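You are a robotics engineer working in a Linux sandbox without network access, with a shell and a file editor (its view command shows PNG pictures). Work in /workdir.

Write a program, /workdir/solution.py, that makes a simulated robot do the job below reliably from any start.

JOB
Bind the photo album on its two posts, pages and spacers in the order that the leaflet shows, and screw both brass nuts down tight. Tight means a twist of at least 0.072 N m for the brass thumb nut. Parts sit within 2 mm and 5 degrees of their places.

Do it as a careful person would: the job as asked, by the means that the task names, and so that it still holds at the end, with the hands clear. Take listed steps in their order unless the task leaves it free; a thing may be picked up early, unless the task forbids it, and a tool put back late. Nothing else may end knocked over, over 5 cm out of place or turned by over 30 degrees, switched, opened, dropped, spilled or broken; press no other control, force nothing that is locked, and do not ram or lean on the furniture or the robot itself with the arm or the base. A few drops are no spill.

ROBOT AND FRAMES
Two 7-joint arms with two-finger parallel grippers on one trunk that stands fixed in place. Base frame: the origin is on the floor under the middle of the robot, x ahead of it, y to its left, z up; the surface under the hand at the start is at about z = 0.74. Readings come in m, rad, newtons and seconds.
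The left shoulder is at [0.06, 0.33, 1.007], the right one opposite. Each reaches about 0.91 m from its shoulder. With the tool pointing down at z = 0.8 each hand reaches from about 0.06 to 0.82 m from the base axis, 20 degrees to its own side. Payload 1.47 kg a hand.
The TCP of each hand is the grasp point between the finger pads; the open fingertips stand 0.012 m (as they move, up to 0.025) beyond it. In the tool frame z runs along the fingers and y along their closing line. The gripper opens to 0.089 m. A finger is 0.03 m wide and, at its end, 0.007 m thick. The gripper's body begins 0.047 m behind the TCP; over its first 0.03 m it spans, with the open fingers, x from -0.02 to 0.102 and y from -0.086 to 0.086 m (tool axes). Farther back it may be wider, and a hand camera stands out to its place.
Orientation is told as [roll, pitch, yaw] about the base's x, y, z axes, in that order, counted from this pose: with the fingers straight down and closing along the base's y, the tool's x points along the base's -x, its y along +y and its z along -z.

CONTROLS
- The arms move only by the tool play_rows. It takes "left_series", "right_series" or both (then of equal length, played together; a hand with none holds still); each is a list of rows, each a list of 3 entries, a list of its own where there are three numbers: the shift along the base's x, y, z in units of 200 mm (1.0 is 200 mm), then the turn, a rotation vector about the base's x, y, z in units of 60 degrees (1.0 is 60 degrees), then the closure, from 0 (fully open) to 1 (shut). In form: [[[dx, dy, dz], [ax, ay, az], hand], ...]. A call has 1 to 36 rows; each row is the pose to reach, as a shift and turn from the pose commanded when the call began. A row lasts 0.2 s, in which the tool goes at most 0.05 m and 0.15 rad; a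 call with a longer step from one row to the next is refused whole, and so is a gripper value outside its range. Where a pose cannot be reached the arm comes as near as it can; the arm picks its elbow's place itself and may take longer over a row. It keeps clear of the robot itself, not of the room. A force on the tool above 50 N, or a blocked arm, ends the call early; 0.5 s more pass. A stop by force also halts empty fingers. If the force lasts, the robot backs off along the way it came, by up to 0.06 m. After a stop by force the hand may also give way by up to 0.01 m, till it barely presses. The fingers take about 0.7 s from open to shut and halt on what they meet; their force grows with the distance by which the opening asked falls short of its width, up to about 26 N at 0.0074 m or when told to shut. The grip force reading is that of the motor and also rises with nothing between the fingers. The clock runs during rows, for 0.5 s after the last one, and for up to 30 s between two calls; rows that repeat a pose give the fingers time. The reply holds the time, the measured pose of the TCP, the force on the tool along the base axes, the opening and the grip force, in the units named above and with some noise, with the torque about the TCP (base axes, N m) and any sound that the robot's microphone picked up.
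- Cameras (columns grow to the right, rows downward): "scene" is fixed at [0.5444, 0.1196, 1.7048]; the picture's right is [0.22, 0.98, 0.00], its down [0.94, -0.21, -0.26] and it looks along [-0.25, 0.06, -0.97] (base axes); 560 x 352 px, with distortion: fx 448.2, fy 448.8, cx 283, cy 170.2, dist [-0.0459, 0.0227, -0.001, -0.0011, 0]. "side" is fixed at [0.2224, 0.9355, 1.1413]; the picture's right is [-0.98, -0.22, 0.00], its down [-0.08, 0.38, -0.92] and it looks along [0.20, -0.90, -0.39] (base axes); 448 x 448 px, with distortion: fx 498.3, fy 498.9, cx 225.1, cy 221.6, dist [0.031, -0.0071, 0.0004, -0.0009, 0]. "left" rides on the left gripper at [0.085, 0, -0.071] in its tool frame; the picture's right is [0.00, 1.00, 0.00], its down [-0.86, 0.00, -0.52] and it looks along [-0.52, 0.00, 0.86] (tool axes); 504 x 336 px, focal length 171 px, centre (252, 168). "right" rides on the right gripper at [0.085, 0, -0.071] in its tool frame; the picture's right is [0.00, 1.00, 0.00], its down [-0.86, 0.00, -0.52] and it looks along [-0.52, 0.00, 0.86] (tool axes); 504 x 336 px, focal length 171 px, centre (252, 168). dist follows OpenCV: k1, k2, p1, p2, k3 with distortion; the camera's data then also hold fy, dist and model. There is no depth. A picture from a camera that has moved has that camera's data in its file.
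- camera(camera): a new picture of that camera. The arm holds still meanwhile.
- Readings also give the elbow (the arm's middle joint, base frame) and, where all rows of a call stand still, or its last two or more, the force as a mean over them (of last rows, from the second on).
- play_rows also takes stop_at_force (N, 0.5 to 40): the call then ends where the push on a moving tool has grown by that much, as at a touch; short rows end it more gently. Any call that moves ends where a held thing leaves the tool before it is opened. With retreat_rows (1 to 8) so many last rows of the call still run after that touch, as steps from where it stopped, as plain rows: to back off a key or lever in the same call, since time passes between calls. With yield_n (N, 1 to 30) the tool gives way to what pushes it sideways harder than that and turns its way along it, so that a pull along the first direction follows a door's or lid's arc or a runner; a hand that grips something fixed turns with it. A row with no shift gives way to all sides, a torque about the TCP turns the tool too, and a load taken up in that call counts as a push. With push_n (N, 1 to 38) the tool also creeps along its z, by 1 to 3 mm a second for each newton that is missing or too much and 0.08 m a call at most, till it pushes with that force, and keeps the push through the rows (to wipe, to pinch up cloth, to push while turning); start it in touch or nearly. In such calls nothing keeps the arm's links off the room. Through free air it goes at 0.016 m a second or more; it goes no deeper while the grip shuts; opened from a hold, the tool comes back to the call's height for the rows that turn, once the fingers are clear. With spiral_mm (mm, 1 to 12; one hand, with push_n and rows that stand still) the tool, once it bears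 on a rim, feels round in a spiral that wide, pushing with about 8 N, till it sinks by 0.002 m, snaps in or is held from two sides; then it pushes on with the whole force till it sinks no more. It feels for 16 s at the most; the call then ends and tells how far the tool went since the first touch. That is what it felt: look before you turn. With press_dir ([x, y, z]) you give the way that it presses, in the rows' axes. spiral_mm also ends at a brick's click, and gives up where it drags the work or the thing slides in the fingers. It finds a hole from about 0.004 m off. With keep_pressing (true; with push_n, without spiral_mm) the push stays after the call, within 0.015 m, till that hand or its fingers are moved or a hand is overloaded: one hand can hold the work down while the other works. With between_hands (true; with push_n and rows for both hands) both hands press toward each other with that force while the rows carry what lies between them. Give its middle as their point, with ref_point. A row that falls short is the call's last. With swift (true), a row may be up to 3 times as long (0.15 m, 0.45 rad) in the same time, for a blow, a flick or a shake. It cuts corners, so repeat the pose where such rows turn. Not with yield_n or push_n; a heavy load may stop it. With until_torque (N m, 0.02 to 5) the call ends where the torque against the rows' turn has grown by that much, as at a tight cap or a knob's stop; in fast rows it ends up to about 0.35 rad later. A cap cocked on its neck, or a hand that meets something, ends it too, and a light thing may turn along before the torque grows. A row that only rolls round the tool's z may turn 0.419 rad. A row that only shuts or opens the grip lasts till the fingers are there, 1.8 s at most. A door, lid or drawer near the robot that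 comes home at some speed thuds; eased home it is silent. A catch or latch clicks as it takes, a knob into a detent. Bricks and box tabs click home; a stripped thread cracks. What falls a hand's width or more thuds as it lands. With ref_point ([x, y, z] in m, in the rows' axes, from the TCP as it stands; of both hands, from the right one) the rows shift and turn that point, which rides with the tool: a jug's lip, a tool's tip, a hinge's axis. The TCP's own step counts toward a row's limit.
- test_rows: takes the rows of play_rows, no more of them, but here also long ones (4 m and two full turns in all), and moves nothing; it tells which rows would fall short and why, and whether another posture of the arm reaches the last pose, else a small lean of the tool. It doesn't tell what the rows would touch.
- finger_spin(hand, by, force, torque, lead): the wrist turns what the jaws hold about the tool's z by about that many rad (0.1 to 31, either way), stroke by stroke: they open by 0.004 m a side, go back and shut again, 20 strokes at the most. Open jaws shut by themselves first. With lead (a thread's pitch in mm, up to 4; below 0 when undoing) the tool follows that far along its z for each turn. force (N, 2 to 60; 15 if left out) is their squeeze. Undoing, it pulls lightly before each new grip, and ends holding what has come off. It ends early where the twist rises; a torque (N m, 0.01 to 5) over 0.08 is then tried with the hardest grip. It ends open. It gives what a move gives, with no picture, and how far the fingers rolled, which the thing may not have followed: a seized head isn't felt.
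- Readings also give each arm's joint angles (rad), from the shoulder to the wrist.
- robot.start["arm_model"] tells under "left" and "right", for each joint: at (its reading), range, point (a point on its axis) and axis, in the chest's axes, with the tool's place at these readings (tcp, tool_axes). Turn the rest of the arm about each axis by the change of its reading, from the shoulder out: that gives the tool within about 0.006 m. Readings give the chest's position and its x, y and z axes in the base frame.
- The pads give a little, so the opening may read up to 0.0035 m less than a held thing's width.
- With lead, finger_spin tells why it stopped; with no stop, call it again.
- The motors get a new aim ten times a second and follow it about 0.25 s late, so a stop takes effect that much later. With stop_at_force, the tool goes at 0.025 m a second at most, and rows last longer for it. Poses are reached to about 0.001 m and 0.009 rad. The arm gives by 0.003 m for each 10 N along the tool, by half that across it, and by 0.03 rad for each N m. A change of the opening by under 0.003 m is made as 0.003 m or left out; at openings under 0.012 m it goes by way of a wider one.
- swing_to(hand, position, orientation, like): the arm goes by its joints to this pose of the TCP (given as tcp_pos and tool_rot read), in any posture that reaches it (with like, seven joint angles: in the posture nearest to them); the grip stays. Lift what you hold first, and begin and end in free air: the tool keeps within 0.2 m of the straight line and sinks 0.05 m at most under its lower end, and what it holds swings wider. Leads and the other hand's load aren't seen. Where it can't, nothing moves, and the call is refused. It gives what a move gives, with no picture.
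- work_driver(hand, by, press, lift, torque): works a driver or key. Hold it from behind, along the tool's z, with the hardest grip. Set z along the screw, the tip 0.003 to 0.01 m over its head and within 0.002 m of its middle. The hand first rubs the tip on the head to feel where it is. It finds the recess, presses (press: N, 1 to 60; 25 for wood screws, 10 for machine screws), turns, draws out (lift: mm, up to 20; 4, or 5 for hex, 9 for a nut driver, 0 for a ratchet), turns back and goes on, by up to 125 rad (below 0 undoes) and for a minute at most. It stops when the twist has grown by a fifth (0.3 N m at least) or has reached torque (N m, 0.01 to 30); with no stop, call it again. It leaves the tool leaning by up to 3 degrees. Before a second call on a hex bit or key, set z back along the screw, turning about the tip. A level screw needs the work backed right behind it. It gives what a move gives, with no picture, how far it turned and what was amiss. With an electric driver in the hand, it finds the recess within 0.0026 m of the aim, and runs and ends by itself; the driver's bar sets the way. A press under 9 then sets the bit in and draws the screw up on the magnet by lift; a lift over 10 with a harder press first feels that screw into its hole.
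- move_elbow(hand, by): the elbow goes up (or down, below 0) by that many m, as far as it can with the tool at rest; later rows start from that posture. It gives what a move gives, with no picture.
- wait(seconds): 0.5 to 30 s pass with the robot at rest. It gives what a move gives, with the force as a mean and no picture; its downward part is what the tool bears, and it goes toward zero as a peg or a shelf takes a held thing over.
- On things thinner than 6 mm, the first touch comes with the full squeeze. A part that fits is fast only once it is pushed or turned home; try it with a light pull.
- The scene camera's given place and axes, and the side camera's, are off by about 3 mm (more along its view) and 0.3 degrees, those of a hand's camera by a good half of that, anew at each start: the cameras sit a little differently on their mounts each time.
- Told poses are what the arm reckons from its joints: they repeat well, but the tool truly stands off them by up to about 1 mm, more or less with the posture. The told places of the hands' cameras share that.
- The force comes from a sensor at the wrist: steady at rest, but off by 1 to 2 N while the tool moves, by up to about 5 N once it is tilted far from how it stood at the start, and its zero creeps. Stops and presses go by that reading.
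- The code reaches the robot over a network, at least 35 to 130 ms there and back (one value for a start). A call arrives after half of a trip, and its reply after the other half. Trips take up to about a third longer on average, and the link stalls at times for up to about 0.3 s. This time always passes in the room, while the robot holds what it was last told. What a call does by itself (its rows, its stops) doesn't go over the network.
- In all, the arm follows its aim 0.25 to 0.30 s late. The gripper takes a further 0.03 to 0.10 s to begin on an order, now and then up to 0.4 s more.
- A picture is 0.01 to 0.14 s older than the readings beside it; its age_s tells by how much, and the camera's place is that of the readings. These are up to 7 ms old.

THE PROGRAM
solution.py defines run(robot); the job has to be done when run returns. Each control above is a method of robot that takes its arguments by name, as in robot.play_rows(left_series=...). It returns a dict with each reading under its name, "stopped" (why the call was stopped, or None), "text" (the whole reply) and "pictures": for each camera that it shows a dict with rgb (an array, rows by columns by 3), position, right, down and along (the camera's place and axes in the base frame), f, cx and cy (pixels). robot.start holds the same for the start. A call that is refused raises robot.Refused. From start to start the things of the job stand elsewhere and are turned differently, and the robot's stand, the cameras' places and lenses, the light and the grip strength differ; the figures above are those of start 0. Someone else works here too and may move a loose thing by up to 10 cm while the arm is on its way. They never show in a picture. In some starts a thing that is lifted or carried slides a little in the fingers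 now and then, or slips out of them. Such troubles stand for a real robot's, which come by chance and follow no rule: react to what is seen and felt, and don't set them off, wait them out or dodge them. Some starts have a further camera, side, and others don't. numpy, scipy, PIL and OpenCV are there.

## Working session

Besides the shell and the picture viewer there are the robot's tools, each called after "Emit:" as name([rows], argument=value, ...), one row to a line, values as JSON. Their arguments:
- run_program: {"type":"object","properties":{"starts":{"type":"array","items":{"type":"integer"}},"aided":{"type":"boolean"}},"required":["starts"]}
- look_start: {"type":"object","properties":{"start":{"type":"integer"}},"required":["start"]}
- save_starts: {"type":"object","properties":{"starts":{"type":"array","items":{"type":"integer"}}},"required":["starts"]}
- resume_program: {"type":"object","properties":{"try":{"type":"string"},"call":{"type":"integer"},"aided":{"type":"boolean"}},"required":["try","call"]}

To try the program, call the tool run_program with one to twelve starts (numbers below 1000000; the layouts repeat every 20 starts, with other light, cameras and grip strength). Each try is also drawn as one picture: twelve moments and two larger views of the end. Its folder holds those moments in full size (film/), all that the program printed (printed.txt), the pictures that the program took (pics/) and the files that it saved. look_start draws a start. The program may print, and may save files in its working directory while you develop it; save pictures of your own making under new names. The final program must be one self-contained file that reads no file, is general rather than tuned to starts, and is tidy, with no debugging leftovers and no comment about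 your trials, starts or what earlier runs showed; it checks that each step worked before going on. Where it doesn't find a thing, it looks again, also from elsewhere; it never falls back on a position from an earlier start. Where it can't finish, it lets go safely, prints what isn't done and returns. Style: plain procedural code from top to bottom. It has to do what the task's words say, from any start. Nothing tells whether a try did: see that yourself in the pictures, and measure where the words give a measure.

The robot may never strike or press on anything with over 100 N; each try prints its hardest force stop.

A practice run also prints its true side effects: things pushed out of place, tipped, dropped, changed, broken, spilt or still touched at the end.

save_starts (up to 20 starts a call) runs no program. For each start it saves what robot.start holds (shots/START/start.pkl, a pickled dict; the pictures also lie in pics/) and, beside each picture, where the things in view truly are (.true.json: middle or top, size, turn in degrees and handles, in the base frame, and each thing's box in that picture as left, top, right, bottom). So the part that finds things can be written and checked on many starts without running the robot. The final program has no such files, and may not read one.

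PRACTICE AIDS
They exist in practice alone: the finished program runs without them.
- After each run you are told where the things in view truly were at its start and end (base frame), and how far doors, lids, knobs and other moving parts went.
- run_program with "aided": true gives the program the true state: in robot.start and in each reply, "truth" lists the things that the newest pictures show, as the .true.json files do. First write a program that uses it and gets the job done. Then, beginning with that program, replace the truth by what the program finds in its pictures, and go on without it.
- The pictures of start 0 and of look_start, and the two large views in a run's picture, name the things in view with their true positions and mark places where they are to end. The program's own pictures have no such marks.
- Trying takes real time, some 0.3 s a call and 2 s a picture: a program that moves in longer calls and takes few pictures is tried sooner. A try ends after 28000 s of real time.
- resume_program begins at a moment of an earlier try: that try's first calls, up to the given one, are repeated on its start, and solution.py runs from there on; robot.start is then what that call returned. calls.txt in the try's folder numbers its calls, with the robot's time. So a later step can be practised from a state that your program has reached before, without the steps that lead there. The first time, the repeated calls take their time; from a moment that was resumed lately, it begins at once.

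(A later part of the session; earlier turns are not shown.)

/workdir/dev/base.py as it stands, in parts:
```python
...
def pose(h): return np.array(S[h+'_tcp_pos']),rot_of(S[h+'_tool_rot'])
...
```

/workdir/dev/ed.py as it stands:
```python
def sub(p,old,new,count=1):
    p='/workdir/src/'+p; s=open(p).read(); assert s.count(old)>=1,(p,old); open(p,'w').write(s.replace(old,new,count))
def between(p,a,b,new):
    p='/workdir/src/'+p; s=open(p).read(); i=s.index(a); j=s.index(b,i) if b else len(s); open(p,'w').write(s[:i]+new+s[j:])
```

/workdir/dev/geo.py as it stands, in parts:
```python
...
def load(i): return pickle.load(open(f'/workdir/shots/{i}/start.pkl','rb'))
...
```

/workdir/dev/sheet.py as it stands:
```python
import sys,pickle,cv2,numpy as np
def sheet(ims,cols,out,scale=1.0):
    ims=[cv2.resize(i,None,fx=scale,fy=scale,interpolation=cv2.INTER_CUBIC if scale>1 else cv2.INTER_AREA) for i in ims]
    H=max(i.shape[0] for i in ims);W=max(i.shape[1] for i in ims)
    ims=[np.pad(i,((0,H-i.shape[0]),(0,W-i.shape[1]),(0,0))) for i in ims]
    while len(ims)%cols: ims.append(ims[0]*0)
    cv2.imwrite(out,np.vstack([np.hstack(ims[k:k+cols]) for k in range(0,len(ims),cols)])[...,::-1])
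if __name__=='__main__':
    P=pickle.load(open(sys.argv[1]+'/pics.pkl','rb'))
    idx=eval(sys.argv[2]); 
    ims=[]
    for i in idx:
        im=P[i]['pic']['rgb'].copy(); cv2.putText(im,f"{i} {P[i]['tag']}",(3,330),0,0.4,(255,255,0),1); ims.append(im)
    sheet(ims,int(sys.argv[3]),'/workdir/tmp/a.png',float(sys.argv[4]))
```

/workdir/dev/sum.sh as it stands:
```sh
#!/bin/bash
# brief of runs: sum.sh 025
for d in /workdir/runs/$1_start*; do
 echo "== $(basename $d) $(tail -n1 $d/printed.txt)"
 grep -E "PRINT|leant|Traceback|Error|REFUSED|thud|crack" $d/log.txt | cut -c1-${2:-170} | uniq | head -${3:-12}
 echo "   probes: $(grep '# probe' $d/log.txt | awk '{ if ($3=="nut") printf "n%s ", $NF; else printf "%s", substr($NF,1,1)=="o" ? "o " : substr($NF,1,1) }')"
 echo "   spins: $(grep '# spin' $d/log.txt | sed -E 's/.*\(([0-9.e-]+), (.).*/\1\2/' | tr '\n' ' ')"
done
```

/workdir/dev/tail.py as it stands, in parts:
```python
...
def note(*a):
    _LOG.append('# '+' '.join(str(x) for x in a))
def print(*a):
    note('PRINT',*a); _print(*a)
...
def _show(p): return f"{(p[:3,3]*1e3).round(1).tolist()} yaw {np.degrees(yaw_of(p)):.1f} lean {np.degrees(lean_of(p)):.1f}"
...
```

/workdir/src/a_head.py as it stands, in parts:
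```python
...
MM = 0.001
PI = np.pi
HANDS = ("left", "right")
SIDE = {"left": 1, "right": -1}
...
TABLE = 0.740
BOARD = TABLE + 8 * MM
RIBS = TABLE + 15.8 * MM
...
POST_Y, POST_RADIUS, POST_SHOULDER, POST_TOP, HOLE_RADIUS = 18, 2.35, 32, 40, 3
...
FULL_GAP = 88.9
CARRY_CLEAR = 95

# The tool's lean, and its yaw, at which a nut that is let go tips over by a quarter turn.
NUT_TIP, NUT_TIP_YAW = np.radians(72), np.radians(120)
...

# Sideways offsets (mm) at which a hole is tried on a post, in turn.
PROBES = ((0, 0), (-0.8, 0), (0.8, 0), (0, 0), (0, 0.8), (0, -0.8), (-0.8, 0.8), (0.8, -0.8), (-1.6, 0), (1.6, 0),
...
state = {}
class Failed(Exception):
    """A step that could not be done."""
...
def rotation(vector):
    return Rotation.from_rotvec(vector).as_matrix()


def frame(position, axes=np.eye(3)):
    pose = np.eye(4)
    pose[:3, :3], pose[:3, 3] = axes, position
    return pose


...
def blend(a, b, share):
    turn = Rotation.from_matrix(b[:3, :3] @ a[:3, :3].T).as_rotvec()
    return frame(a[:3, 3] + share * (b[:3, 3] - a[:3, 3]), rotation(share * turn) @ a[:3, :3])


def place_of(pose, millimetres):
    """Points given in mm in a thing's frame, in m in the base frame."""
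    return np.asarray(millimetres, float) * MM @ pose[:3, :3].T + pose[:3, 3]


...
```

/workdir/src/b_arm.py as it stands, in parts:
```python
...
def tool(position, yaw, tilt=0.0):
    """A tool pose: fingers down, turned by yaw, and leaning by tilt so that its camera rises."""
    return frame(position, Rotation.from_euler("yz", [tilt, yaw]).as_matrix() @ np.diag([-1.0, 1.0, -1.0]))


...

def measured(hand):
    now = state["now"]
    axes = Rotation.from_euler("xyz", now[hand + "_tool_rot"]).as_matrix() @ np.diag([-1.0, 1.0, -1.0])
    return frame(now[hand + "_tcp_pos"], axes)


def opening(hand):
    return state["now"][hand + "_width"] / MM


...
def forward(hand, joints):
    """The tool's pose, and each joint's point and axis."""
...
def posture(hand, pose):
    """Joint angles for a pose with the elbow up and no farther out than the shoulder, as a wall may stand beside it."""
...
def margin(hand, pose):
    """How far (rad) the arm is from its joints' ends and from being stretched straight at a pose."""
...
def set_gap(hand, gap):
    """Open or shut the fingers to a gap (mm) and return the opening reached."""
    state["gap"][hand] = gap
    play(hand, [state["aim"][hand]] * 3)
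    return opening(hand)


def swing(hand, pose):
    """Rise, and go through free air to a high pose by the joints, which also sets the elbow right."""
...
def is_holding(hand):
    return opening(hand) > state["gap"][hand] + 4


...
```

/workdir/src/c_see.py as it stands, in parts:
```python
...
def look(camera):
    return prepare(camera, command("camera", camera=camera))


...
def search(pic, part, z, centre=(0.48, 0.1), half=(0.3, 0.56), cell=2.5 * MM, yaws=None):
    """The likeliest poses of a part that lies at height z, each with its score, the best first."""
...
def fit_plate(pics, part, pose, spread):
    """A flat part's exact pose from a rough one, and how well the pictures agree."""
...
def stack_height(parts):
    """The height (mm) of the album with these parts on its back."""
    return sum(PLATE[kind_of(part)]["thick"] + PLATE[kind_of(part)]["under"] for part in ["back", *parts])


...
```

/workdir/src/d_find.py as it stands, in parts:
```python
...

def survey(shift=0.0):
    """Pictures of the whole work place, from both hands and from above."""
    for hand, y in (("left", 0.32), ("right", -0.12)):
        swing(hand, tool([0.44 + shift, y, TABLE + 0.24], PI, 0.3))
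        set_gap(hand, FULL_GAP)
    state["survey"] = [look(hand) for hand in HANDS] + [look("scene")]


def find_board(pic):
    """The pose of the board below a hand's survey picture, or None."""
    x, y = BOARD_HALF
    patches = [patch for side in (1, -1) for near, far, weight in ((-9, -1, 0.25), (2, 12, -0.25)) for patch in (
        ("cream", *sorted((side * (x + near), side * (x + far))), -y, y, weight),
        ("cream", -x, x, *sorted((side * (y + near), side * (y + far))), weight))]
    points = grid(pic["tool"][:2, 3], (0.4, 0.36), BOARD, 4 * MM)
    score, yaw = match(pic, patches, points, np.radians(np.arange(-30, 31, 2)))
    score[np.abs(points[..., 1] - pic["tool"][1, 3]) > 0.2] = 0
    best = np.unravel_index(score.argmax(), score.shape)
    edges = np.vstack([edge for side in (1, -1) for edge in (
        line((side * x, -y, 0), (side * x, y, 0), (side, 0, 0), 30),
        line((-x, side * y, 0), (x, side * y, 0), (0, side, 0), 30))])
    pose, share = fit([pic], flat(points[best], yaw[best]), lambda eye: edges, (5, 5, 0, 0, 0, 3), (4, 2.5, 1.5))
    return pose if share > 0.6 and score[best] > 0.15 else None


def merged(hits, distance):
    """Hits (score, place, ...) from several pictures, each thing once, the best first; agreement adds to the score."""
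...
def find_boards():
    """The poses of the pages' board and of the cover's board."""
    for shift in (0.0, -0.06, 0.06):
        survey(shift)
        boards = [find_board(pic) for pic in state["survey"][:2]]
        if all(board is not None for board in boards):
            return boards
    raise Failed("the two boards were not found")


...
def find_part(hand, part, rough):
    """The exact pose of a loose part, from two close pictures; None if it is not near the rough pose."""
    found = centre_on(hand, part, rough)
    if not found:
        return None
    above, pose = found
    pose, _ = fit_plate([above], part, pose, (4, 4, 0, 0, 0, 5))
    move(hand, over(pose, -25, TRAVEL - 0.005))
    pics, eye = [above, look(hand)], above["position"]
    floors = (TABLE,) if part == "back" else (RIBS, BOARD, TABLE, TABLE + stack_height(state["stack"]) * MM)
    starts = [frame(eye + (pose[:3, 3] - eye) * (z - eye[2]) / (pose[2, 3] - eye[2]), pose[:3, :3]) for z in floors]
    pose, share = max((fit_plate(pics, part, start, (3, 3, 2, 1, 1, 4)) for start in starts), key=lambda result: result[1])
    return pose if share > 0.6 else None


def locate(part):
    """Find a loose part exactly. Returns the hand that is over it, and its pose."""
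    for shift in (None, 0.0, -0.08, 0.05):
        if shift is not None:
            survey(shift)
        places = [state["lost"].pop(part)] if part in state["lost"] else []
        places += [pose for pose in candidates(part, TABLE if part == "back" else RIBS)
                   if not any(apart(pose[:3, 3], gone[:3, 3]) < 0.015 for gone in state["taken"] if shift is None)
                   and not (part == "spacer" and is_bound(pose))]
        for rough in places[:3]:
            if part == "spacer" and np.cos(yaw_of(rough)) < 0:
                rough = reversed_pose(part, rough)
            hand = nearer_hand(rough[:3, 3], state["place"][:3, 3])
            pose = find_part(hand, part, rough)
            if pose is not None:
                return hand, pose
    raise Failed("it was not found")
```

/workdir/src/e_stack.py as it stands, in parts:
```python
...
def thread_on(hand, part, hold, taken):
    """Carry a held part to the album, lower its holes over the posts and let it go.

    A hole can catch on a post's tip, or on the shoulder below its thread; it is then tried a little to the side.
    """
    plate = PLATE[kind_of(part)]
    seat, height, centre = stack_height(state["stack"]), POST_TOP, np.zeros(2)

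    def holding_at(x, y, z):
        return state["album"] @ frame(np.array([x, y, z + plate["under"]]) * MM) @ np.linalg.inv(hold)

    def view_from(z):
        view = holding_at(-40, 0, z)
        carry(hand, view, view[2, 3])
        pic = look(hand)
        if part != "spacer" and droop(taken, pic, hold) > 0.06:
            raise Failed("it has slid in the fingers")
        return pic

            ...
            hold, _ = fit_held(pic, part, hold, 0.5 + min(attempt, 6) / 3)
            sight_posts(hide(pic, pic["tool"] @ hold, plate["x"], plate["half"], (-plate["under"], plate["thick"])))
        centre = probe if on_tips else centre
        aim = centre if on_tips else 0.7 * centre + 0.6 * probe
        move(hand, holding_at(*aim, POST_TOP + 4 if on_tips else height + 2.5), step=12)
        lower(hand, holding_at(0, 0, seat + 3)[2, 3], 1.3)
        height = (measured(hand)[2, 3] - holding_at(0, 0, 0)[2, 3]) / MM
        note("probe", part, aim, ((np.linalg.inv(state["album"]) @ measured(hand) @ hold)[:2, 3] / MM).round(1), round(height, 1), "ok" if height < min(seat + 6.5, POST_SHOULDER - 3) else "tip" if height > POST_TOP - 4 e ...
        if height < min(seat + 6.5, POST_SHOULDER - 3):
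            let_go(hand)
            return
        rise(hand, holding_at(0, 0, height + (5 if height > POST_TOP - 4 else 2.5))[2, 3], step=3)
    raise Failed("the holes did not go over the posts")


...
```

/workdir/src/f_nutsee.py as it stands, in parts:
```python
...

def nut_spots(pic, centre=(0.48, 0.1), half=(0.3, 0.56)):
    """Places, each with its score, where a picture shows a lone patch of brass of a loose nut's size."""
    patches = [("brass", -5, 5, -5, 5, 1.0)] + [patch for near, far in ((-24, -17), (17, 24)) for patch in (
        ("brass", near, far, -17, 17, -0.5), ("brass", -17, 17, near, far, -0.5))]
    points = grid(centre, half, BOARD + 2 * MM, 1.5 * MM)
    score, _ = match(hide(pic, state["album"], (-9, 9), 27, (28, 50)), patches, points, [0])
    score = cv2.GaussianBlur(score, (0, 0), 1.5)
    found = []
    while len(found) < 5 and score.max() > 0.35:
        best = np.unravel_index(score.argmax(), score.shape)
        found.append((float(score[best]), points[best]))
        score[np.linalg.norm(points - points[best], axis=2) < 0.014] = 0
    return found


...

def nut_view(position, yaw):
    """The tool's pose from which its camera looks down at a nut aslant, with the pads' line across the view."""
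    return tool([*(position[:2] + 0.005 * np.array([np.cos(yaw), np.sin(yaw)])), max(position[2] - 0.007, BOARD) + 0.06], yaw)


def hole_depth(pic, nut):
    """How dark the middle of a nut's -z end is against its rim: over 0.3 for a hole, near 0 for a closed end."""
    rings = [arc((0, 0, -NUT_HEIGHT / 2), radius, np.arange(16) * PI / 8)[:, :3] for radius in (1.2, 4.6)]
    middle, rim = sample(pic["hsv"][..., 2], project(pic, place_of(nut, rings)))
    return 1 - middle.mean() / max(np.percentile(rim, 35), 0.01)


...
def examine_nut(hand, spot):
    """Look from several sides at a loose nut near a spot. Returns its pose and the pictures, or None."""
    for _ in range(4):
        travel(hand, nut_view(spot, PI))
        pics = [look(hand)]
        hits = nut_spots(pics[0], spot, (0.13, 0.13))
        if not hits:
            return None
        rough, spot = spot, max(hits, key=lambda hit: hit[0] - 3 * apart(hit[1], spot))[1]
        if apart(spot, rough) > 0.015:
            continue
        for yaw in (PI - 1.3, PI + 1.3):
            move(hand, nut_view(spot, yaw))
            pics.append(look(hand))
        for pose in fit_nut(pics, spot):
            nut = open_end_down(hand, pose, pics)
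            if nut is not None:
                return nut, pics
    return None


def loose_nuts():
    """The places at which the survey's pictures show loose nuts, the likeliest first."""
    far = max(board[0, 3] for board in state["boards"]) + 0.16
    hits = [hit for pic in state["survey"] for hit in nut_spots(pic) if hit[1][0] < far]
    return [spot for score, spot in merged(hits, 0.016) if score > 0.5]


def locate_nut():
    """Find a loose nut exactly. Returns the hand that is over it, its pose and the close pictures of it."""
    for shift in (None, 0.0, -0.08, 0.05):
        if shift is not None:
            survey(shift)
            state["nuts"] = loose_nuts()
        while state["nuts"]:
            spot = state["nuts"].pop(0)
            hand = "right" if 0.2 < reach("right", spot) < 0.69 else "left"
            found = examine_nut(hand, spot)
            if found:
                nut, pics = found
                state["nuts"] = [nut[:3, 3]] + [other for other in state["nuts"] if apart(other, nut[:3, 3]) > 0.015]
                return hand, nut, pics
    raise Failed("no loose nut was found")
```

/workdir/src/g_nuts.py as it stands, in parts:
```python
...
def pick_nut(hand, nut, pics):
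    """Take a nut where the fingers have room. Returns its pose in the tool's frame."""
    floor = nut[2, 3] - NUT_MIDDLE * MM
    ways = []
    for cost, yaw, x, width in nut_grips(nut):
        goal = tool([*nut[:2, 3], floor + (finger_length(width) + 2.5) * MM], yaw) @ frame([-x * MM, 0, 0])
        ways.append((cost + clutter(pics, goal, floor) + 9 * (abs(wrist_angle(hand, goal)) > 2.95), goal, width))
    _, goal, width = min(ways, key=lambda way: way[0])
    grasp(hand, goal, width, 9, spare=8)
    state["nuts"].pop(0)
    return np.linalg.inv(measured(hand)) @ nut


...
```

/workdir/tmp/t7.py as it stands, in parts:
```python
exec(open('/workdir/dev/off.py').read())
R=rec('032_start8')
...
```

```bash
cd /workdir; cat > tmp/ed1.py <<'E'
import sys; sys.path.insert(0,'/workdir/dev')
from ed import *
sub('e_stack.py','hold) > 0.06:','hold) > 0.12:')
sub('a_head.py','# Sideways offsets','''# Shifts (m) of the places from which the hands look over the table, one for each round of a search.
SURVEYS = ((0, 0, 0), (-0.1, -0.06, -0.03), (0.04, 0.07, -0.03), (-0.15, 0.02, -0.08), (-0.03, -0.1, -0.08))

# Sideways offsets''')
between('d_find.py','def survey','def find_board(','''def survey(shift):
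    """Pictures of the whole work place, from both hands and from above. The hand that is in the middle goes first."""
    for hand in sorted(HANDS, key=lambda hand: SIDE[hand] * (state["aim"][hand][1, 3] - 0.1)):
        swing(hand, tool(np.array([0.44, 0.1 + 0.22 * SIDE[hand], TABLE + 0.24]) + shift, PI, 0.3))
        set_gap(hand, FULL_GAP)
    state["survey"] = [look(hand) for hand in HANDS] + [look("scene")]


''')
sub('d_find.py','for shift in (0.0, -0.06, 0.06):','for shift in SURVEYS:')
sub('d_find.py','for shift in (None, 0.0, -0.08, 0.05):','for shift in (None, *SURVEYS):')
sub('f_nutsee.py','for shift in (None, 0.0, -0.08, 0.05):','for shift in (None, *SURVEYS):')
sub('f_nutsee.py','state["nuts"] = loose_nuts()','state["nuts"] = loose_nuts(0.2 if any(shift) else 0.5)')
sub('f_nutsee.py','def nut_spots(pic, centre=','def nut_spots(pic, least, centre=')
sub('f_nutsee.py','while len(found) < 5 and score.max() > 0.35:','while len(found) < 8 and score.max() > least:')
sub('f_nutsee.py','nut_spots(pics[0], spot,','nut_spots(pics[0], 0.3, spot,')
between('f_nutsee.py','def loose_nuts','def locate_nut','''def loose_nuts(least):
    """The places at which the survey's pictures show loose nuts with at least a given score, the likeliest first."""
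    hits = [hit for pic in state["survey"] for hit in nut_spots(pic, 0.7 * least) if ahead(hit[1]) < 0.185]
    return [spot for score, spot in merged(hits, 0.016) if score > least][:4]


''')
between('f_nutsee.py','def nut_view','def hole_depth','''def ahead(position):
    """How far a place lies beyond the middle of the boards, towards the leaflet that leans behind them."""
    return position[0] - np.mean([board[0, 3] for board in state["boards"]])


def nut_view(position, yaw):
    """The tool's pose from which its camera looks down at a nut aslant, with the pads' line across the view."""
    view = tool([*position[:2], max(position[2] - 0.007, BOARD) + 0.06], yaw) @ frame([-0.005, 0, 0])
    view[0, 3] -= max(max(ahead(corner) for corner in place_of(view, GRIPPER)) - 0.24, 0)
    return view


''')
sub('a_head.py','CARRY_CLEAR = 95\n','CARRY_CLEAR = 95\nGRIPPER = [(x, y, -47) for x in (-20, 105) for y in (-86, 86)]\n')
sub('g_nuts.py','''        ways.append((cost + clutter''','''        cost += 5 * max(max(ahead(corner) for corner in place_of(goal, GRIPPER)) - 0.21, 0)
        ways.append((cost + clutter''')
sub('e_stack.py','''        if height < min(seat + 6.5, POST_SHOULDER - 3):
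            let_go''','''        stalls += height < POST_SHOULDER - 3
        if stalls and (height < seat + 6.5 or stalls > 3):
            let_go''')
sub('e_stack.py','''seat, height, centre = stack_height(state["stack"]), POST_TOP, np.zeros(2)''','''seat, height, centre, stalls = stack_height(state["stack"]), POST_TOP, np.zeros(2), 0''')
E
python3 tmp/ed1.py; sed -n '/^def thread_on/,/^def colour_share/p' src/e_stack.py; ./build.sh
```

```text
def thread_on(hand, part, hold, taken):
    """Carry a held part to the album, lower its holes over the posts and let it go.

    A hole can catch on a post's tip, or on the shoulder below its thread; it is then tried a little to the side.
    """
    plate = PLATE[kind_of(part)]
    seat, height, centre, stalls = stack_height(state["stack"]), POST_TOP, np.zeros(2), 0

    def holding_at(x, y, z):
        return state["album"] @ frame(np.array([x, y, z + plate["under"]]) * MM) @ np.linalg.inv(hold)

    def view_from(z):
        view = holding_at(-40, 0, z)
        carry(hand, view, view[2, 3])
        pic = look(hand)
        if part != "spacer" and droop(taken, pic, hold) > 0.12:
            raise Failed("it has slid in the fingers")
        return pic

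    view_from(CARRY_CLEAR)
    for attempt, probe in enumerate(np.array(PROBES * 2)):
        on_tips = height > POST_TOP - 4
        if on_tips and attempt % 3 == 0:
            pic = view_from(POST_TOP + 9)
            hold, _ = fit_held(pic, part, hold, 0.5 + min(attempt, 6) / 3)
            sight_posts(hide(pic, pic["tool"] @ hold, plate["x"], plate["half"], (-plate["under"], plate["thick"])))
        centre = probe if on_tips else centre
        aim = centre if on_tips else 0.7 * centre + 0.6 * probe
        move(hand, holding_at(*aim, POST_TOP + 4 if on_tips else height + 2.5), step=12)
        lower(hand, holding_at(0, 0, seat + 3)[2, 3], 1.3)
        height = (measured(hand)[2, 3] - holding_at(0, 0, 0)[2, 3]) / MM
        note("probe", part, aim, ((np.linalg.inv(state["album"]) @ measured(hand) @ hold)[:2, 3] / MM).round(1), round(height, 1), "ok" if height < min(seat + 6.5, POST_SHOULDER - 3) else "tip" if height > POST_TOP - 4 else "shoulder")
        stalls += height < POST_SHOULDER - 3
        if stalls and (height < seat + 6.5 or stalls > 3):
            let_go(hand)
            return
        rise(hand, holding_at(0, 0, height + (5 if height > POST_TOP - 4 else 2.5))[2, 3], step=3)
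    raise Failed("the holes did not go over the posts")


def colour_share(pics, pose, part):
1591 solution.py
```

```bash
cd /workdir; cat > tmp/t8.py <<'E'
exec(open('/workdir/dev/off.py').read())
S=pickle.load(open('/workdir/shots/0/start.pkl','rb'))
state.update(now=S,model=S['arm_model'])
for sh in SURVEYS:
    print(sh,[ (round(margin(h,g),2), (forward(h,posture(h,g))[1][3]).round(2)) for h in HANDS for g in [tool(np.array([0.44, 0.1 + 0.22 * SIDE[h], TABLE + 0.24]) + sh, PI, 0.3)]])
E
python3 tmp/t8.py
```

```text
(0, 0, 0) [(np.float64(0.57), array([-0.04,  0.3 ,  1.28])), (np.float64(0.76), array([ 0.01, -0.32,  1.3 ]))]
(-0.1, -0.06, -0.03) [(np.float64(0.28), array([-0.15,  0.29,  1.21])), (np.float64(0.38), array([-0.14, -0.29,  1.23]))]
(0.04, 0.07, -0.03) [(np.float64(0.64), array([0.02, 0.32, 1.3 ])), (np.float64(0.97), array([ 0.1, -0.3,  1.3]))]
(-0.15, 0.02, -0.08) [(np.float64(0.01), array([-0.2 ,  0.31,  1.14])), (np.float64(0.35), array([-0.12, -0.32,  1.25]))]
(-0.03, -0.1, -0.08) [(np.float64(0.39), array([-0.02,  0.33,  1.29])), (np.float64(0.39), array([-0.03, -0.31,  1.29]))]
```

Emit:
run_program(starts=[8,11,14,15,16,17,18], aided=true)

```text
start 8: the program ran to its end; ended at 923 s after 427 calls; force stops 0; side effects: none; picture: runs/033_start8/film.png
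truly, at the start (base frame, m): album back middle [0.535, 0.196, 0.76], turned -98.0 degrees; lake page middle [0.553, 0.33, 0.759], turned -90.0 degrees; spacer strip middle [0.58, 0.025, 0.757], turned -90.0 degrees; poppies page middle [0.417, 0.44, 0.759], turned -90.0 degrees; spacer strip middle [0.525, 0.025, 0.757], turned -90.0 degrees; sunset page middle [0.553, 0.44, 0.759], turned -90.0 degrees; spacer strip middle [0.47, 0.025, 0.757], turned -90.0 degrees; daisies page middle [0.417, 0.33, 0.759], turned -90.0 degrees; album cover middle [0.535, -0.09, 0.756], turned -90.0 degrees; brass thumb nut middle [0.487, -0.033, 0.754], turned 131.0 degrees; brass thumb nut middle [0.378, -0.158, 0.754], turned -140.0 degrees; cardboard base middle [0.532, -0.249, 0.745], turned 84.0 degrees; album cover board middle [0.49, -0.035, 0.748], turned -90.0 degrees; album page board middle [0.49, 0.385, 0.748], turned -90.0 degrees; photo album leaflet middle [0.784, 0.092, 0.873], turned -94.0 degrees
truly, at the end (base frame, m): album back middle [0.407, 0.202, 0.76], turned -116.0 degrees; lake page middle [0.402, 0.203, 0.749], turned -115.0 degrees; spacer strip middle [0.449, 0.181, 0.75], turned -116.0 degrees; poppies page middle [0.402, 0.204, 0.754], turned -115.0 degrees; spacer strip middle [0.449, 0.181, 0.755], turned -115.0 degrees; sunset page middle [0.402, 0.204, 0.76], turned -115.0 degrees; spacer strip middle [0.449, 0.182, 0.761], turned -115.0 degrees; daisies page middle [0.403, 0.204, 0.765], turned -116.0 degrees; album cover middle [0.407, 0.202, 0.768], turned -116.0 degrees; brass thumb nut middle [0.442, 0.165, 0.778], turned 84.0 degrees; brass thumb nut middle [0.457, 0.198, 0.778], turned 172.0 degrees; cardboard base middle [0.532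, -0.249, 0.745], turned 84.0 degrees; album page board middle [0.49, 0.386, 0.748], turned -90.0 degrees; album cover board middle [0.49, -0.035, 0.748], turned -90.0 degrees
The cover: stopped in row 7 (right hand): the held thing left the tool; the commanded pose is now the measured one.
The album is bound and both nuts are tight.
clock 923 cpu 19 pics 95

start 11: the program ran to its end; ended at 1004 s after 497 calls; force stops 0; side effects: none; picture: runs/033_start11/film.png
truly, at the start (base frame, m): album back middle [0.548, 0.169, 0.76], turned 151.0 degrees; lake page middle [0.553, 0.33, 0.759], turned -90.0 degrees; spacer strip middle [0.58, 0.025, 0.757], turned -90.0 degrees; poppies page middle [0.417, 0.44, 0.759], turned -90.0 degrees; spacer strip middle [0.525, 0.025, 0.757], turned -90.0 degrees; sunset page middle [0.553, 0.44, 0.759], turned -90.0 degrees; spacer strip middle [0.47, 0.025, 0.757], turned -90.0 degrees; daisies page middle [0.417, 0.33, 0.759], turned -90.0 degrees; album cover middle [0.535, -0.09, 0.756], turned -90.0 degrees; brass thumb nut middle [0.43, -0.126, 0.754], turned 15.0 degrees; brass thumb nut middle [0.352, 0.098, 0.746], turned 16.0 degrees; album cover board middle [0.49, -0.035, 0.748], turned -90.0 degrees; cardboard base middle [0.475, -0.245, 0.745], turned 94.0 degrees; album page board middle [0.49, 0.385, 0.748], turned -90.0 degrees
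truly, at the end (base frame, m): album back middle [0.407, 0.202, 0.76], turned -116.0 degrees; lake page middle [0.402, 0.203, 0.749], turned -115.0 degrees; spacer strip middle [0.449, 0.181, 0.755], turned -115.0 degrees; poppies page middle [0.402, 0.203, 0.754], turned -115.0 degrees; spacer strip middle [0.449, 0.181, 0.761], turned -115.0 degrees; sunset page middle [0.402, 0.203, 0.76], turned -115.0 degrees; spacer strip middle [0.449, 0.181, 0.75], turned -115.0 degrees; daisies page middle [0.402, 0.204, 0.765], turned -115.0 degrees; album cover middle [0.406, 0.201, 0.768], turned -115.0 degrees; brass thumb nut middle [0.457, 0.198, 0.778], turned -23.0 degrees; brass thumb nut middle [0.441, 0.165, 0.778], turned 21.0 degrees; cardboard base middle [0.475, -0.245, 0.745], turned 94.0 degrees; album page board middle [0.49, 0.385, 0.748], turned -90.0 degrees; album cover board middle [0.493, -0.037, 0.748], turned -90.0 degrees
The green: stopped in row 7 (left hand): the held thing left the tool; the commanded pose is now the measured one.
The cover: stopped in row 10 (right hand): the held thing left the tool; the commanded pose is now the measured one.
The album is bound and both nuts are tight.
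clock 1004 cpu 21 pics 107

start 14: the program ran to its end; ended at 1120 s after 538 calls; force stops 0; side effects: none; picture: runs/033_start14/film.png
truly, at the start (base frame, m): album back middle [0.423, 0.039, 0.76], turned 114.0 degrees; lake page middle [0.503, 0.18, 0.759], turned -90.0 degrees; spacer strip middle [0.53, -0.125, 0.757], turned -90.0 degrees; poppies page middle [0.367, 0.29, 0.759], turned -90.0 degrees; spacer strip middle [0.475, -0.125, 0.757], turned -90.0 degrees; sunset page middle [0.503, 0.29, 0.759], turned -90.0 degrees; spacer strip middle [0.42, -0.125, 0.757], turned -90.0 degrees; daisies page middle [0.367, 0.18, 0.759], turned -90.0 degrees; album cover middle [0.485, -0.24, 0.756], turned -90.0 degrees; brass thumb nut middle [0.29, -0.208, 0.746], turned -121.0 degrees; brass thumb nut middle [0.293, -0.297, 0.746], turned 26.0 degrees; album page board middle [0.44, 0.235, 0.748], turned -90.0 degrees; album cover board middle [0.44, -0.185, 0.748], turned -90.0 degrees; photo album leaflet middle [0.767, 0.028, 0.873], turned -106.0 degrees; cardboard base middle [0.454, -0.4, 0.745], turned 89.0 degrees
truly, at the end (base frame, m): album back middle [0.347, 0.055, 0.76], turned -114.0 degrees; lake page middle [0.343, 0.056, 0.749], turned -114.0 degrees; spacer strip middle [0.39, 0.036, 0.755], turned -113.0 degrees; poppies page middle [0.342, 0.056, 0.754], turned -113.0 degrees; spacer strip middle [0.39, 0.036, 0.75], turned -113.0 degrees; sunset page middle [0.342, 0.057, 0.76], turned -113.0 degrees; spacer strip middle [0.39, 0.037, 0.761], turned -113.0 degrees; daisies page middle [0.342, 0.057, 0.765], turned -113.0 degrees; album cover middle [0.347, 0.055, 0.768], turned -114.0 degrees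; brass thumb nut middle [0.397, 0.052, 0.778], turned -167.0 degrees; brass thumb nut middle [0.383, 0.019, 0.778], turned -138.0 degrees; cardboard base middle [0.454, -0.4, 0.745], turned 89.0 degrees; album cover board middle [0.44, -0.185, 0.748], turned -90.0 degrees; album page board middle [0.44, 0.236, 0.748], turned -90.0 degrees
The blue: stopped in row 4 (left hand): the held thing left the tool; the commanded pose is now the measured one.
A nut: stopped in row 6 (right hand): the held thing left the tool; the commanded pose is now the measured one.
A nut: the fingers missed what they were to take.
The album is bound and both nuts are tight.
clock 1120 cpu 22 pics 122

start 15: the program ran to its end; ended at 1085 s after 527 calls; force stops 0; side effects: none; picture: runs/033_start15/film.png
truly, at the start (base frame, m): album back middle [0.367, 0.122, 0.76], turned 105.0 degrees; lake page middle [0.503, 0.28, 0.759], turned -90.0 degrees; spacer strip middle [0.53, -0.025, 0.757], turned -90.0 degrees; poppies page middle [0.367, 0.39, 0.759], turned -90.0 degrees; spacer strip middle [0.475, -0.025, 0.757], turned -90.0 degrees; sunset page middle [0.503, 0.39, 0.759], turned -90.0 degrees; spacer strip middle [0.42, -0.025, 0.757], turned -90.0 degrees; daisies page middle [0.367, 0.28, 0.759], turned -90.0 degrees; album cover middle [0.485, -0.14, 0.756], turned -90.0 degrees; brass thumb nut middle [0.461, -0.192, 0.754], turned 126.0 degrees; brass thumb nut middle [0.326, -0.029, 0.754], turned -95.0 degrees; cardboard base middle [0.457, -0.292, 0.745], turned 96.0 degrees; album page board middle [0.44, 0.335, 0.748], turned -90.0 degrees; album cover board middle [0.44, -0.085, 0.748], turned -90.0 degrees; photo album leaflet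 middle [0.778, 0.158, 0.873], turned -89.0 degrees
truly, at the end (base frame, m): album back middle [0.353, 0.152, 0.76], turned -117.0 degrees; lake page middle [0.349, 0.154, 0.749], turned -117.0 degrees; spacer strip middle [0.395, 0.13, 0.75], turned -117.0 degrees; poppies page middle [0.349, 0.154, 0.754], turned -117.0 degrees; spacer strip middle [0.395, 0.131, 0.755], turned -117.0 degrees; sunset page middle [0.348, 0.154, 0.76], turned -117.0 degrees; spacer strip middle [0.395, 0.13, 0.761], turned -117.0 degrees; daisies page middle [0.349, 0.154, 0.765], turned -116.0 degrees; album cover middle [0.354, 0.152, 0.768], turned -117.0 degrees; brass thumb nut middle [0.387, 0.114, 0.778], turned 69.0 degrees; brass thumb nut middle [0.403, 0.146, 0.778], turned 13.0 degrees; cardboard base middle [0.457, -0.292, 0.745], turned 96.0 degrees; album page board middle [0.44, 0.335, 0.748], turned -90.0 degrees; album cover board middle [0.44, -0.085, 0.748], turned -90.0 degrees
The album: stopped in row 6 (left hand): the held thing left the tool; the commanded pose is now the measured one.
The cover: stopped in row 7 (right hand): the held thing left the tool; the commanded pose is now the measured one.
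A nut: stopped in row 6 (right hand): the held thing left the tool; the commanded pose is now the measured one.
A nut: stopped in row 9 (right hand): the held thing left the tool; the commanded pose is now the measured one.
The album is bound and both nuts are tight.
clock 1085 cpu 21 pics 121

start 16: the program ran to its end; ended at 975 s after 431 calls; force stops 0; side effects: none; picture: runs/033_start16/film.png
truly, at the start (base frame, m): album back middle [0.475, 0.123, 0.76], turned -98.0 degrees; lake page middle [0.553, 0.28, 0.759], turned -90.0 degrees; spacer strip middle [0.58, -0.025, 0.757], turned -90.0 degrees; poppies page middle [0.417, 0.39, 0.759], turned -90.0 degrees; spacer strip middle [0.525, -0.025, 0.757], turned -90.0 degrees; sunset page middle [0.553, 0.39, 0.759], turned -90.0 degrees; spacer strip middle [0.47, -0.025, 0.757], turned -90.0 degrees; daisies page middle [0.417, 0.28, 0.759], turned -90.0 degrees; album cover middle [0.535, -0.14, 0.756], turned -90.0 degrees; brass thumb nut middle [0.327, -0.137, 0.746], turned 146.0 degrees; brass thumb nut middle [0.405, -0.168, 0.754], turned 60.0 degrees; album page board middle [0.49, 0.335, 0.748], turned -90.0 degrees; album cover board middle [0.49, -0.085, 0.748], turned -90.0 degrees; cardboard base middle [0.515, -0.296, 0.745], turned 83.0 degrees; photo album leaflet middle [0.776, 0.051, 0.873], turned -86.0 degrees
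truly, at the end (base frame, m): album back middle [0.411, 0.154, 0.76], turned -117.0 degrees; lake page middle [0.407, 0.156, 0.749], turned -116.0 degrees; spacer strip middle [0.453, 0.133, 0.75], turned -116.0 degrees; poppies page middle [0.406, 0.157, 0.754], turned -116.0 degrees; spacer strip middle [0.453, 0.133, 0.761], turned -117.0 degrees; sunset page middle [0.406, 0.156, 0.76], turned -116.0 degrees; spacer strip middle [0.453, 0.133, 0.755], turned -116.0 degrees; daisies page middle [0.407, 0.157, 0.765], turned -117.0 degrees; album cover middle [0.412, 0.154, 0.768], turned -117.0 degrees; brass thumb nut middle [0.445, 0.117, 0.778], turned 165.0 degrees; brass thumb nut middle [0.461, 0.149, 0.778], turned 12.0 degrees; cardboard base middle [0.515, -0.296, 0.745], turned 83.0 degrees; album page board middle [0.49, 0.336, 0.748], turned -90.0 degrees; album cover board middle [0.49, -0.085, 0.748], turned -90.0 degrees
The album is bound and both nuts are tight.
clock 975 cpu 18 pics 94

start 17: the program ran to its end; ended at 963 s after 423 calls; force stops 0; side effects: none; picture: runs/033_start17/film.png
truly, at the start (base frame, m): album back middle [0.341, 0.025, 0.76], turned 18.0 degrees; lake page middle [0.453, 0.18, 0.759], turned -90.0 degrees; spacer strip middle [0.48, -0.125, 0.757], turned -90.0 degrees; poppies page middle [0.317, 0.29, 0.759], turned -90.0 degrees; spacer strip middle [0.425, -0.125, 0.757], turned -90.0 degrees; sunset page middle [0.453, 0.29, 0.759], turned -90.0 degrees; spacer strip middle [0.37, -0.125, 0.757], turned -90.0 degrees; daisies page middle [0.317, 0.18, 0.759], turned -90.0 degrees; album cover middle [0.435, -0.24, 0.756], turned -90.0 degrees; brass thumb nut middle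 [0.426, -0.175, 0.754], turned -164.0 degrees; brass thumb nut middle [0.42, -0.32, 0.746], turned 138.0 degrees; cardboard base middle [0.438, -0.394, 0.745], turned 90.0 degrees; album cover board middle [0.39, -0.185, 0.748], turned -90.0 degrees; album page board middle [0.39, 0.235, 0.748], turned -90.0 degrees; photo album leaflet middle [0.716, -0.04, 0.873], turned -90.0 degrees
truly, at the end (base frame, m): album back middle [0.315, 0.055, 0.76], turned -112.0 degrees; lake page middle [0.31, 0.056, 0.749], turned -112.0 degrees; spacer strip middle [0.358, 0.038, 0.755], turned -111.0 degrees; poppies page middle [0.309, 0.056, 0.754], turned -111.0 degrees; spacer strip middle [0.358, 0.037, 0.761], turned -111.0 degrees; sunset page middle [0.31, 0.056, 0.76], turned -111.0 degrees; spacer strip middle [0.358, 0.037, 0.75], turned -112.0 degrees; daisies page middle [0.31, 0.057, 0.765], turned -112.0 degrees; album cover middle [0.315, 0.056, 0.768], turned -112.0 degrees; brass thumb nut middle [0.365, 0.054, 0.778], turned 150.0 degrees; brass thumb nut middle [0.352, 0.021, 0.778], turned 175.0 degrees; cardboard base middle [0.438, -0.394, 0.745], turned 90.0 degrees; album cover board middle [0.39, -0.185, 0.748], turned -90.0 degrees; album page board middle [0.39, 0.235, 0.748], turned -90.0 degrees; photo album leaflet middle [0.716, -0.04, 0.873], turned -90.0 degrees
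The album is bound and both nuts are tight.
clock 963 cpu 18 pics 91

start 18: the program ran to its end; ended at 906 s after 387 calls; force stops 0; side effects: none; picture: runs/033_start18/film.png
truly, at the start (base frame, m): album back middle [0.418, 0.17, 0.76], turned 56.0 degrees; lake page middle [0.553, 0.33, 0.759], turned -90.0 degrees; spacer strip middle [0.591, 0.018, 0.757], turned -92.0 degrees; poppies page middle [0.417, 0.44, 0.759], turned -90.0 degrees; spacer strip middle [0.536, 0.019, 0.757], turned -92.0 degrees; sunset page middle [0.553, 0.44, 0.759], turned -90.0 degrees; spacer strip middle [0.481, 0.021, 0.757], turned -92.0 degrees; daisies page middle [0.417, 0.33, 0.759], turned -90.0 degrees; album cover middle [0.542, -0.096, 0.756], turned -92.0 degrees; brass thumb nut middle [0.438, 0.043, 0.754], turned -11.0 degrees; brass thumb nut middle [0.364, 0.086, 0.754], turned 27.0 degrees; album cover board middle [0.499, -0.04, 0.748], turned -92.0 degrees; cardboard base middle [0.478, -0.246, 0.745], turned 88.0 degrees; album page board middle [0.49, 0.385, 0.748], turned -90.0 degrees
truly, at the end (base frame, m): album back middle [0.404, 0.204, 0.76], turned -112.0 degrees; lake page middle [0.399, 0.206, 0.749], turned -111.0 degrees; spacer strip middle [0.447, 0.186, 0.755], turned -112.0 degrees; poppies page middle [0.399, 0.205, 0.754], turned -111.0 degrees; spacer strip middle [0.448, 0.186, 0.75], turned -111.0 degrees; sunset page middle [0.399, 0.205, 0.76], turned -112.0 degrees; spacer strip middle [0.448, 0.186, 0.761], turned -112.0 degrees; daisies page middle [0.4, 0.206, 0.765], turned -111.0 degrees; album cover middle [0.404, 0.204, 0.768], turned -112.0 degrees; brass thumb nut middle [0.455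, 0.203, 0.778], turned -60.0 degrees; brass thumb nut middle [0.441, 0.17, 0.778], turned -23.0 degrees; cardboard base middle [0.478, -0.246, 0.745], turned 88.0 degrees; album page board middle [0.49, 0.385, 0.748], turned -90.0 degrees; album cover board middle [0.499, -0.04, 0.748], turned -92.0 degrees
The album is bound and both nuts are tight.
clock 906 cpu 17 pics 87
```

```bash
cd /workdir; dev/sum.sh 033 110 | grep -v "PRINT\|spins"; grep -h "the held thing left" runs/03[123]*/log.txt | grep -v "^#" | grep -v "^ " | cut -c1-190; grep -il thud runs/03*/log.txt
```

```text
== 033_start11 clock 1004 cpu 21 pics 107
   probes: so to tssso o o tsssssto ssso n1.2 n0.6 n4.1 n1.4 n1.3 n1.4 n1.0 n0.6 n4.2 
== 033_start14 clock 1120 cpu 22 pics 122
   probes: o o o to o to so o n4.2 n4.2 
== 033_start15 clock 1085 cpu 21 pics 121
   probes: o ssssso o o so o o n3.9 n1.3 n1.1 n4.6 
== 033_start16 clock 975 cpu 18 pics 94
   probes: o o so so o o o sso n4.3 n4.3 
== 033_start17 clock 963 cpu 18 pics 91
   probes: to o o o o tttsso o sso n3.9 n4.5 
== 033_start18 clock 906 cpu 17 pics 87
   probes: to so o to o o so tso n4.3 n4.3 
== 033_start8 clock 923 cpu 19 pics 95
   probes: o so o tsso o sso sssso o n4.1 n4.6 
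145 t196.9 play_rows move<rise<carry<thread_on<add_part  L p[491.8, 440.3, 806.8] r[0.0, -0.002, 3.14] F[0.2, 0.0, 0.1] T[-0.01, 0.02, 0.01] w45.1 g0.1 j3=0.14 j7=-0.22 STOP:stopped in row 5
373 t738.5 play_rows move<rise<carry<set_nut_down<fetch_nut<add_nut  R p[365.6, -138.3, 814.8] r[-0.005, 0.003, 2.054] F[0.1, -0.3, -0.2] T[0.06, 0.03, -0.02] w5.6 g0.1 j3=0.25 j7=1.63 STOP:
22 t32.9 play_rows move<rise<carry<move_album<place_album<set_out  L p[379.3, 19.1, 805.6] r[-0.002, 0.0, 0.416] F[0.2, -0.2, -0.3] T[0.04, 0.02, 0.0] w32.9 g0.1 j3=0.47 j7=-1.83 STOP:stoppe
35 t50.2 play_rows move<carry<move_album<place_album<set_out  L p[394.9, 32.9, 805.6] r[0.002, 0.001, 1.93] F[0.4, -0.2, 0.4] T[0.02, 0.07, 0.0] w33.1 g0.0 j3=0.29 j7=-0.42 STOP:stopped in r
227 t307.9 play_rows move<rise<carry<view_from<thread_on<add_part  L p[456.5, 329.6, 839.0] r[0.0, 0.002, 3.14] F[-0.4, 0.7, 0.4] T[-0.12, -0.06, -0.01] w47.6 g0.0 j3=-0.01 j7=-0.00 STOP:sto
285 t376.0 play_rows move<rise<carry<view_from<thread_on<add_part  R p[570.0, -88.6, 855.2] r[-0.002, 0.0, -3.134] F[-0.3, 0.4, -0.6] T[-0.05, -0.03, -0.01] w47.6 g0.1 j3=0.01 j7=0.44 STOP:s
49 t68.2 play_rows move<thread_on<add_part  L p[389.7, 48.7, 801.3] r[-0.01, 0.007, 2.784] F[-0.2, -0.1, -0.8] T[0.04, -0.01, 0.0] w48.3 g0.1 j3=0.21 j7=0.42 STOP:stopped in row 4 (left hand
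390 t683.0 play_rows move<rise<carry<set_nut_down<fetch_nut<add_nut  R p[284.1, -298.8, 814.7] r[0.002, 0.002, -2.877] F[-0.3, 0.0, -0.1] T[-0.01, -0.04, 0.0] w6.9 g0.0 j3=0.15 j7=-0.22 STOP
23 t35.9 play_rows move<carry<move_album<place_album<set_out  L p[346.5, 119.0, 804.8] r[0.0, -0.003, 0.998] F[0.1, -0.2, 0.3] T[0.03, 0.02, 0.01] w33.7 g0.1 j3=0.12 j7=-1.51 STOP:stopped in
255 t353.6 play_rows move<rise<carry<view_from<thread_on<add_part  R p[519.3, -140.4, 827.8] r[-0.002, 0.0, -3.142] F[0.0, 0.2, -0.1] T[-0.03, 0.0, -0.02] w45.5 g0.1 j3=0.10 j7=0.42 STOP:sto
320 t439.3 play_rows move<carry<put_on_post<add_nut  R p[355.9, 85.0, 815.8] r[0.005, 0.005, 2.916] F[0.2, 0.2, -0.4] T[-0.05, 0.03, -0.01] w6.4 g0.1 j3=0.04 j7=1.20 STOP:stopped in row 6 (r
355 t483.9 play_rows move<carry<set_nut_down<fetch_nut<add_nut  R p[358.3, -31.3, 814.9] r[0.0, 0.0, 2.677] F[0.2, 0.6, 0.4] T[-0.08, 0.04, -0.02] w5.5 g0.1 j3=-0.14 j7=1.23 STOP:stopped in 
247 t327.9 play_rows move<rise<carry<view_from<thread_on<add_part  R p[570.9, -89.7, 831.9] r[-0.002, 0.003, -3.14] F[-0.3, 0.0, -0.5] T[-0.01, -0.04, 0.0] w47.6 g0.1 j3=0.01 j7=0.44 STOP:st
```

```bash
cd /workdir; cat > tmp/ed1.py <<'E'
import sys; sys.path.insert(0,'/workdir/dev')
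from ed import *
sub('a_head.py','CARRY_CLEAR = 95','CARRY_CLEAR = 75')
sub('a_head.py','(-0.15, 0.02, -0.08)','(-0.12, 0.02, -0.07)')
sub('b_arm.py','def measured(hand):','''def attempt(step, *arguments):
    """What a step returns, or None if it fails."""
    try:
        return step(*arguments)
    except Failed as trouble:
        print("Trying another way, as %s." % trouble)
        return None


def measured(hand):''')
sub('d_find.py','pose = find_part(hand, part, rough)','pose = attempt(find_part, hand, part, rough)')
sub('f_nutsee.py','found = examine_nut(hand, spot)','found = attempt(examine_nut, hand, spot)')
for f in ('e_stack.py','g_nuts.py'):
    s=open('/workdir/src/'+f).read()
    s=s.replace('for attempt, ','for count, ').replace('attempt % ','count % ').replace('min(attempt, 6)','min(count, 6)')
    open('/workdir/src/'+f,'w').write(s)
between('d_find.py','    floors = (TABLE,) if part','def locate','''    floors = (TABLE,) if part == "back" else (RIBS, BOARD, TABLE, TABLE + stack_height(state["stack"]) * MM)
    level = [(z, 0, 0) for z in floors]
    leaning = [(TABLE + z * MM, roll, pitch) for z in (8, 18, 28, POST_TOP)
               for roll, pitch in ((0, -0.25), (0, 0.15), (0.25, 0), (-0.25, 0))]
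    for lies, spread in ((level, (3, 3, 2, 1, 1, 4)), (leaning, (3, 3, 4, 6, 5, 4))):
        starts = [frame(eye + (pose[:3, 3] - eye) * (z - eye[2]) / (pose[2, 3] - eye[2]),
                        pose[:3, :3] @ rotation([roll, pitch, 0])) for z, roll, pitch in lies]
        exact, share = max((fit_plate(pics, part, start, spread) for start in starts), key=lambda result: result[1])
        note("find", part, _show(exact), share)
        if share > 0.6:
            return exact
    return None


''')
E
python3 tmp/ed1.py; cat > dev/e9.py <<'E'


# ---- stress test: let things go at a random point of a carry
import sys as _sys
_rng=None; _plan={}
_move=move
def move(hand, goal, step=30, **options):
    global _rng
    if _rng is None: _rng=np.random.default_rng(int(abs(state["now"]["left_tcp_pos"][0])*1e5+abs(state["now"]["right_tcp_pos"][1])*1e4)+_SEED)
    names=[]; f=_sys._getframe(1)
    while f: names.append(f.f_code.co_name); f=f.f_back
    job=[n for n in names if n in ('thread_on','put_on_post','move_album')]
    start=state["aim"][hand]
    if job and is_holding(hand) and not options and 'grasp' not in names and 'let_go' not in names and job[0] in _JOBS:
        key=(job[0],len(state["stack"]),tuple(state["posts"].values()))
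        way=np.linalg.norm(goal[:3,3]-start[:3,3])
        if key not in _plan: _plan[key]=_rng.uniform(0.3,6.8 if job[0]!='move_album' else 3.5)
        if _plan[key] is not None:
            cost=way/(step*MM)*0.2+0.3
            if cost>_plan[key]:
                share=_plan[key]/cost; _plan[key]=None
                _move(hand, blend(start,goal,share), step)
                gap=state["gap"][hand]; set_gap(hand,opening(hand)+4); set_gap(hand,gap)
                note("DROP",key,_show(np.linalg.inv(state["album"])@measured(hand)),names[:3])
                raise Failed("test drop")
            _plan[key]-=cost
    return _move(hand, goal, step, **options)
_SEED=0; _JOBS=('thread_on','put_on_post','move_album')
E
./build.sh dev/e9.py
```

```text
1636 solution.py
```

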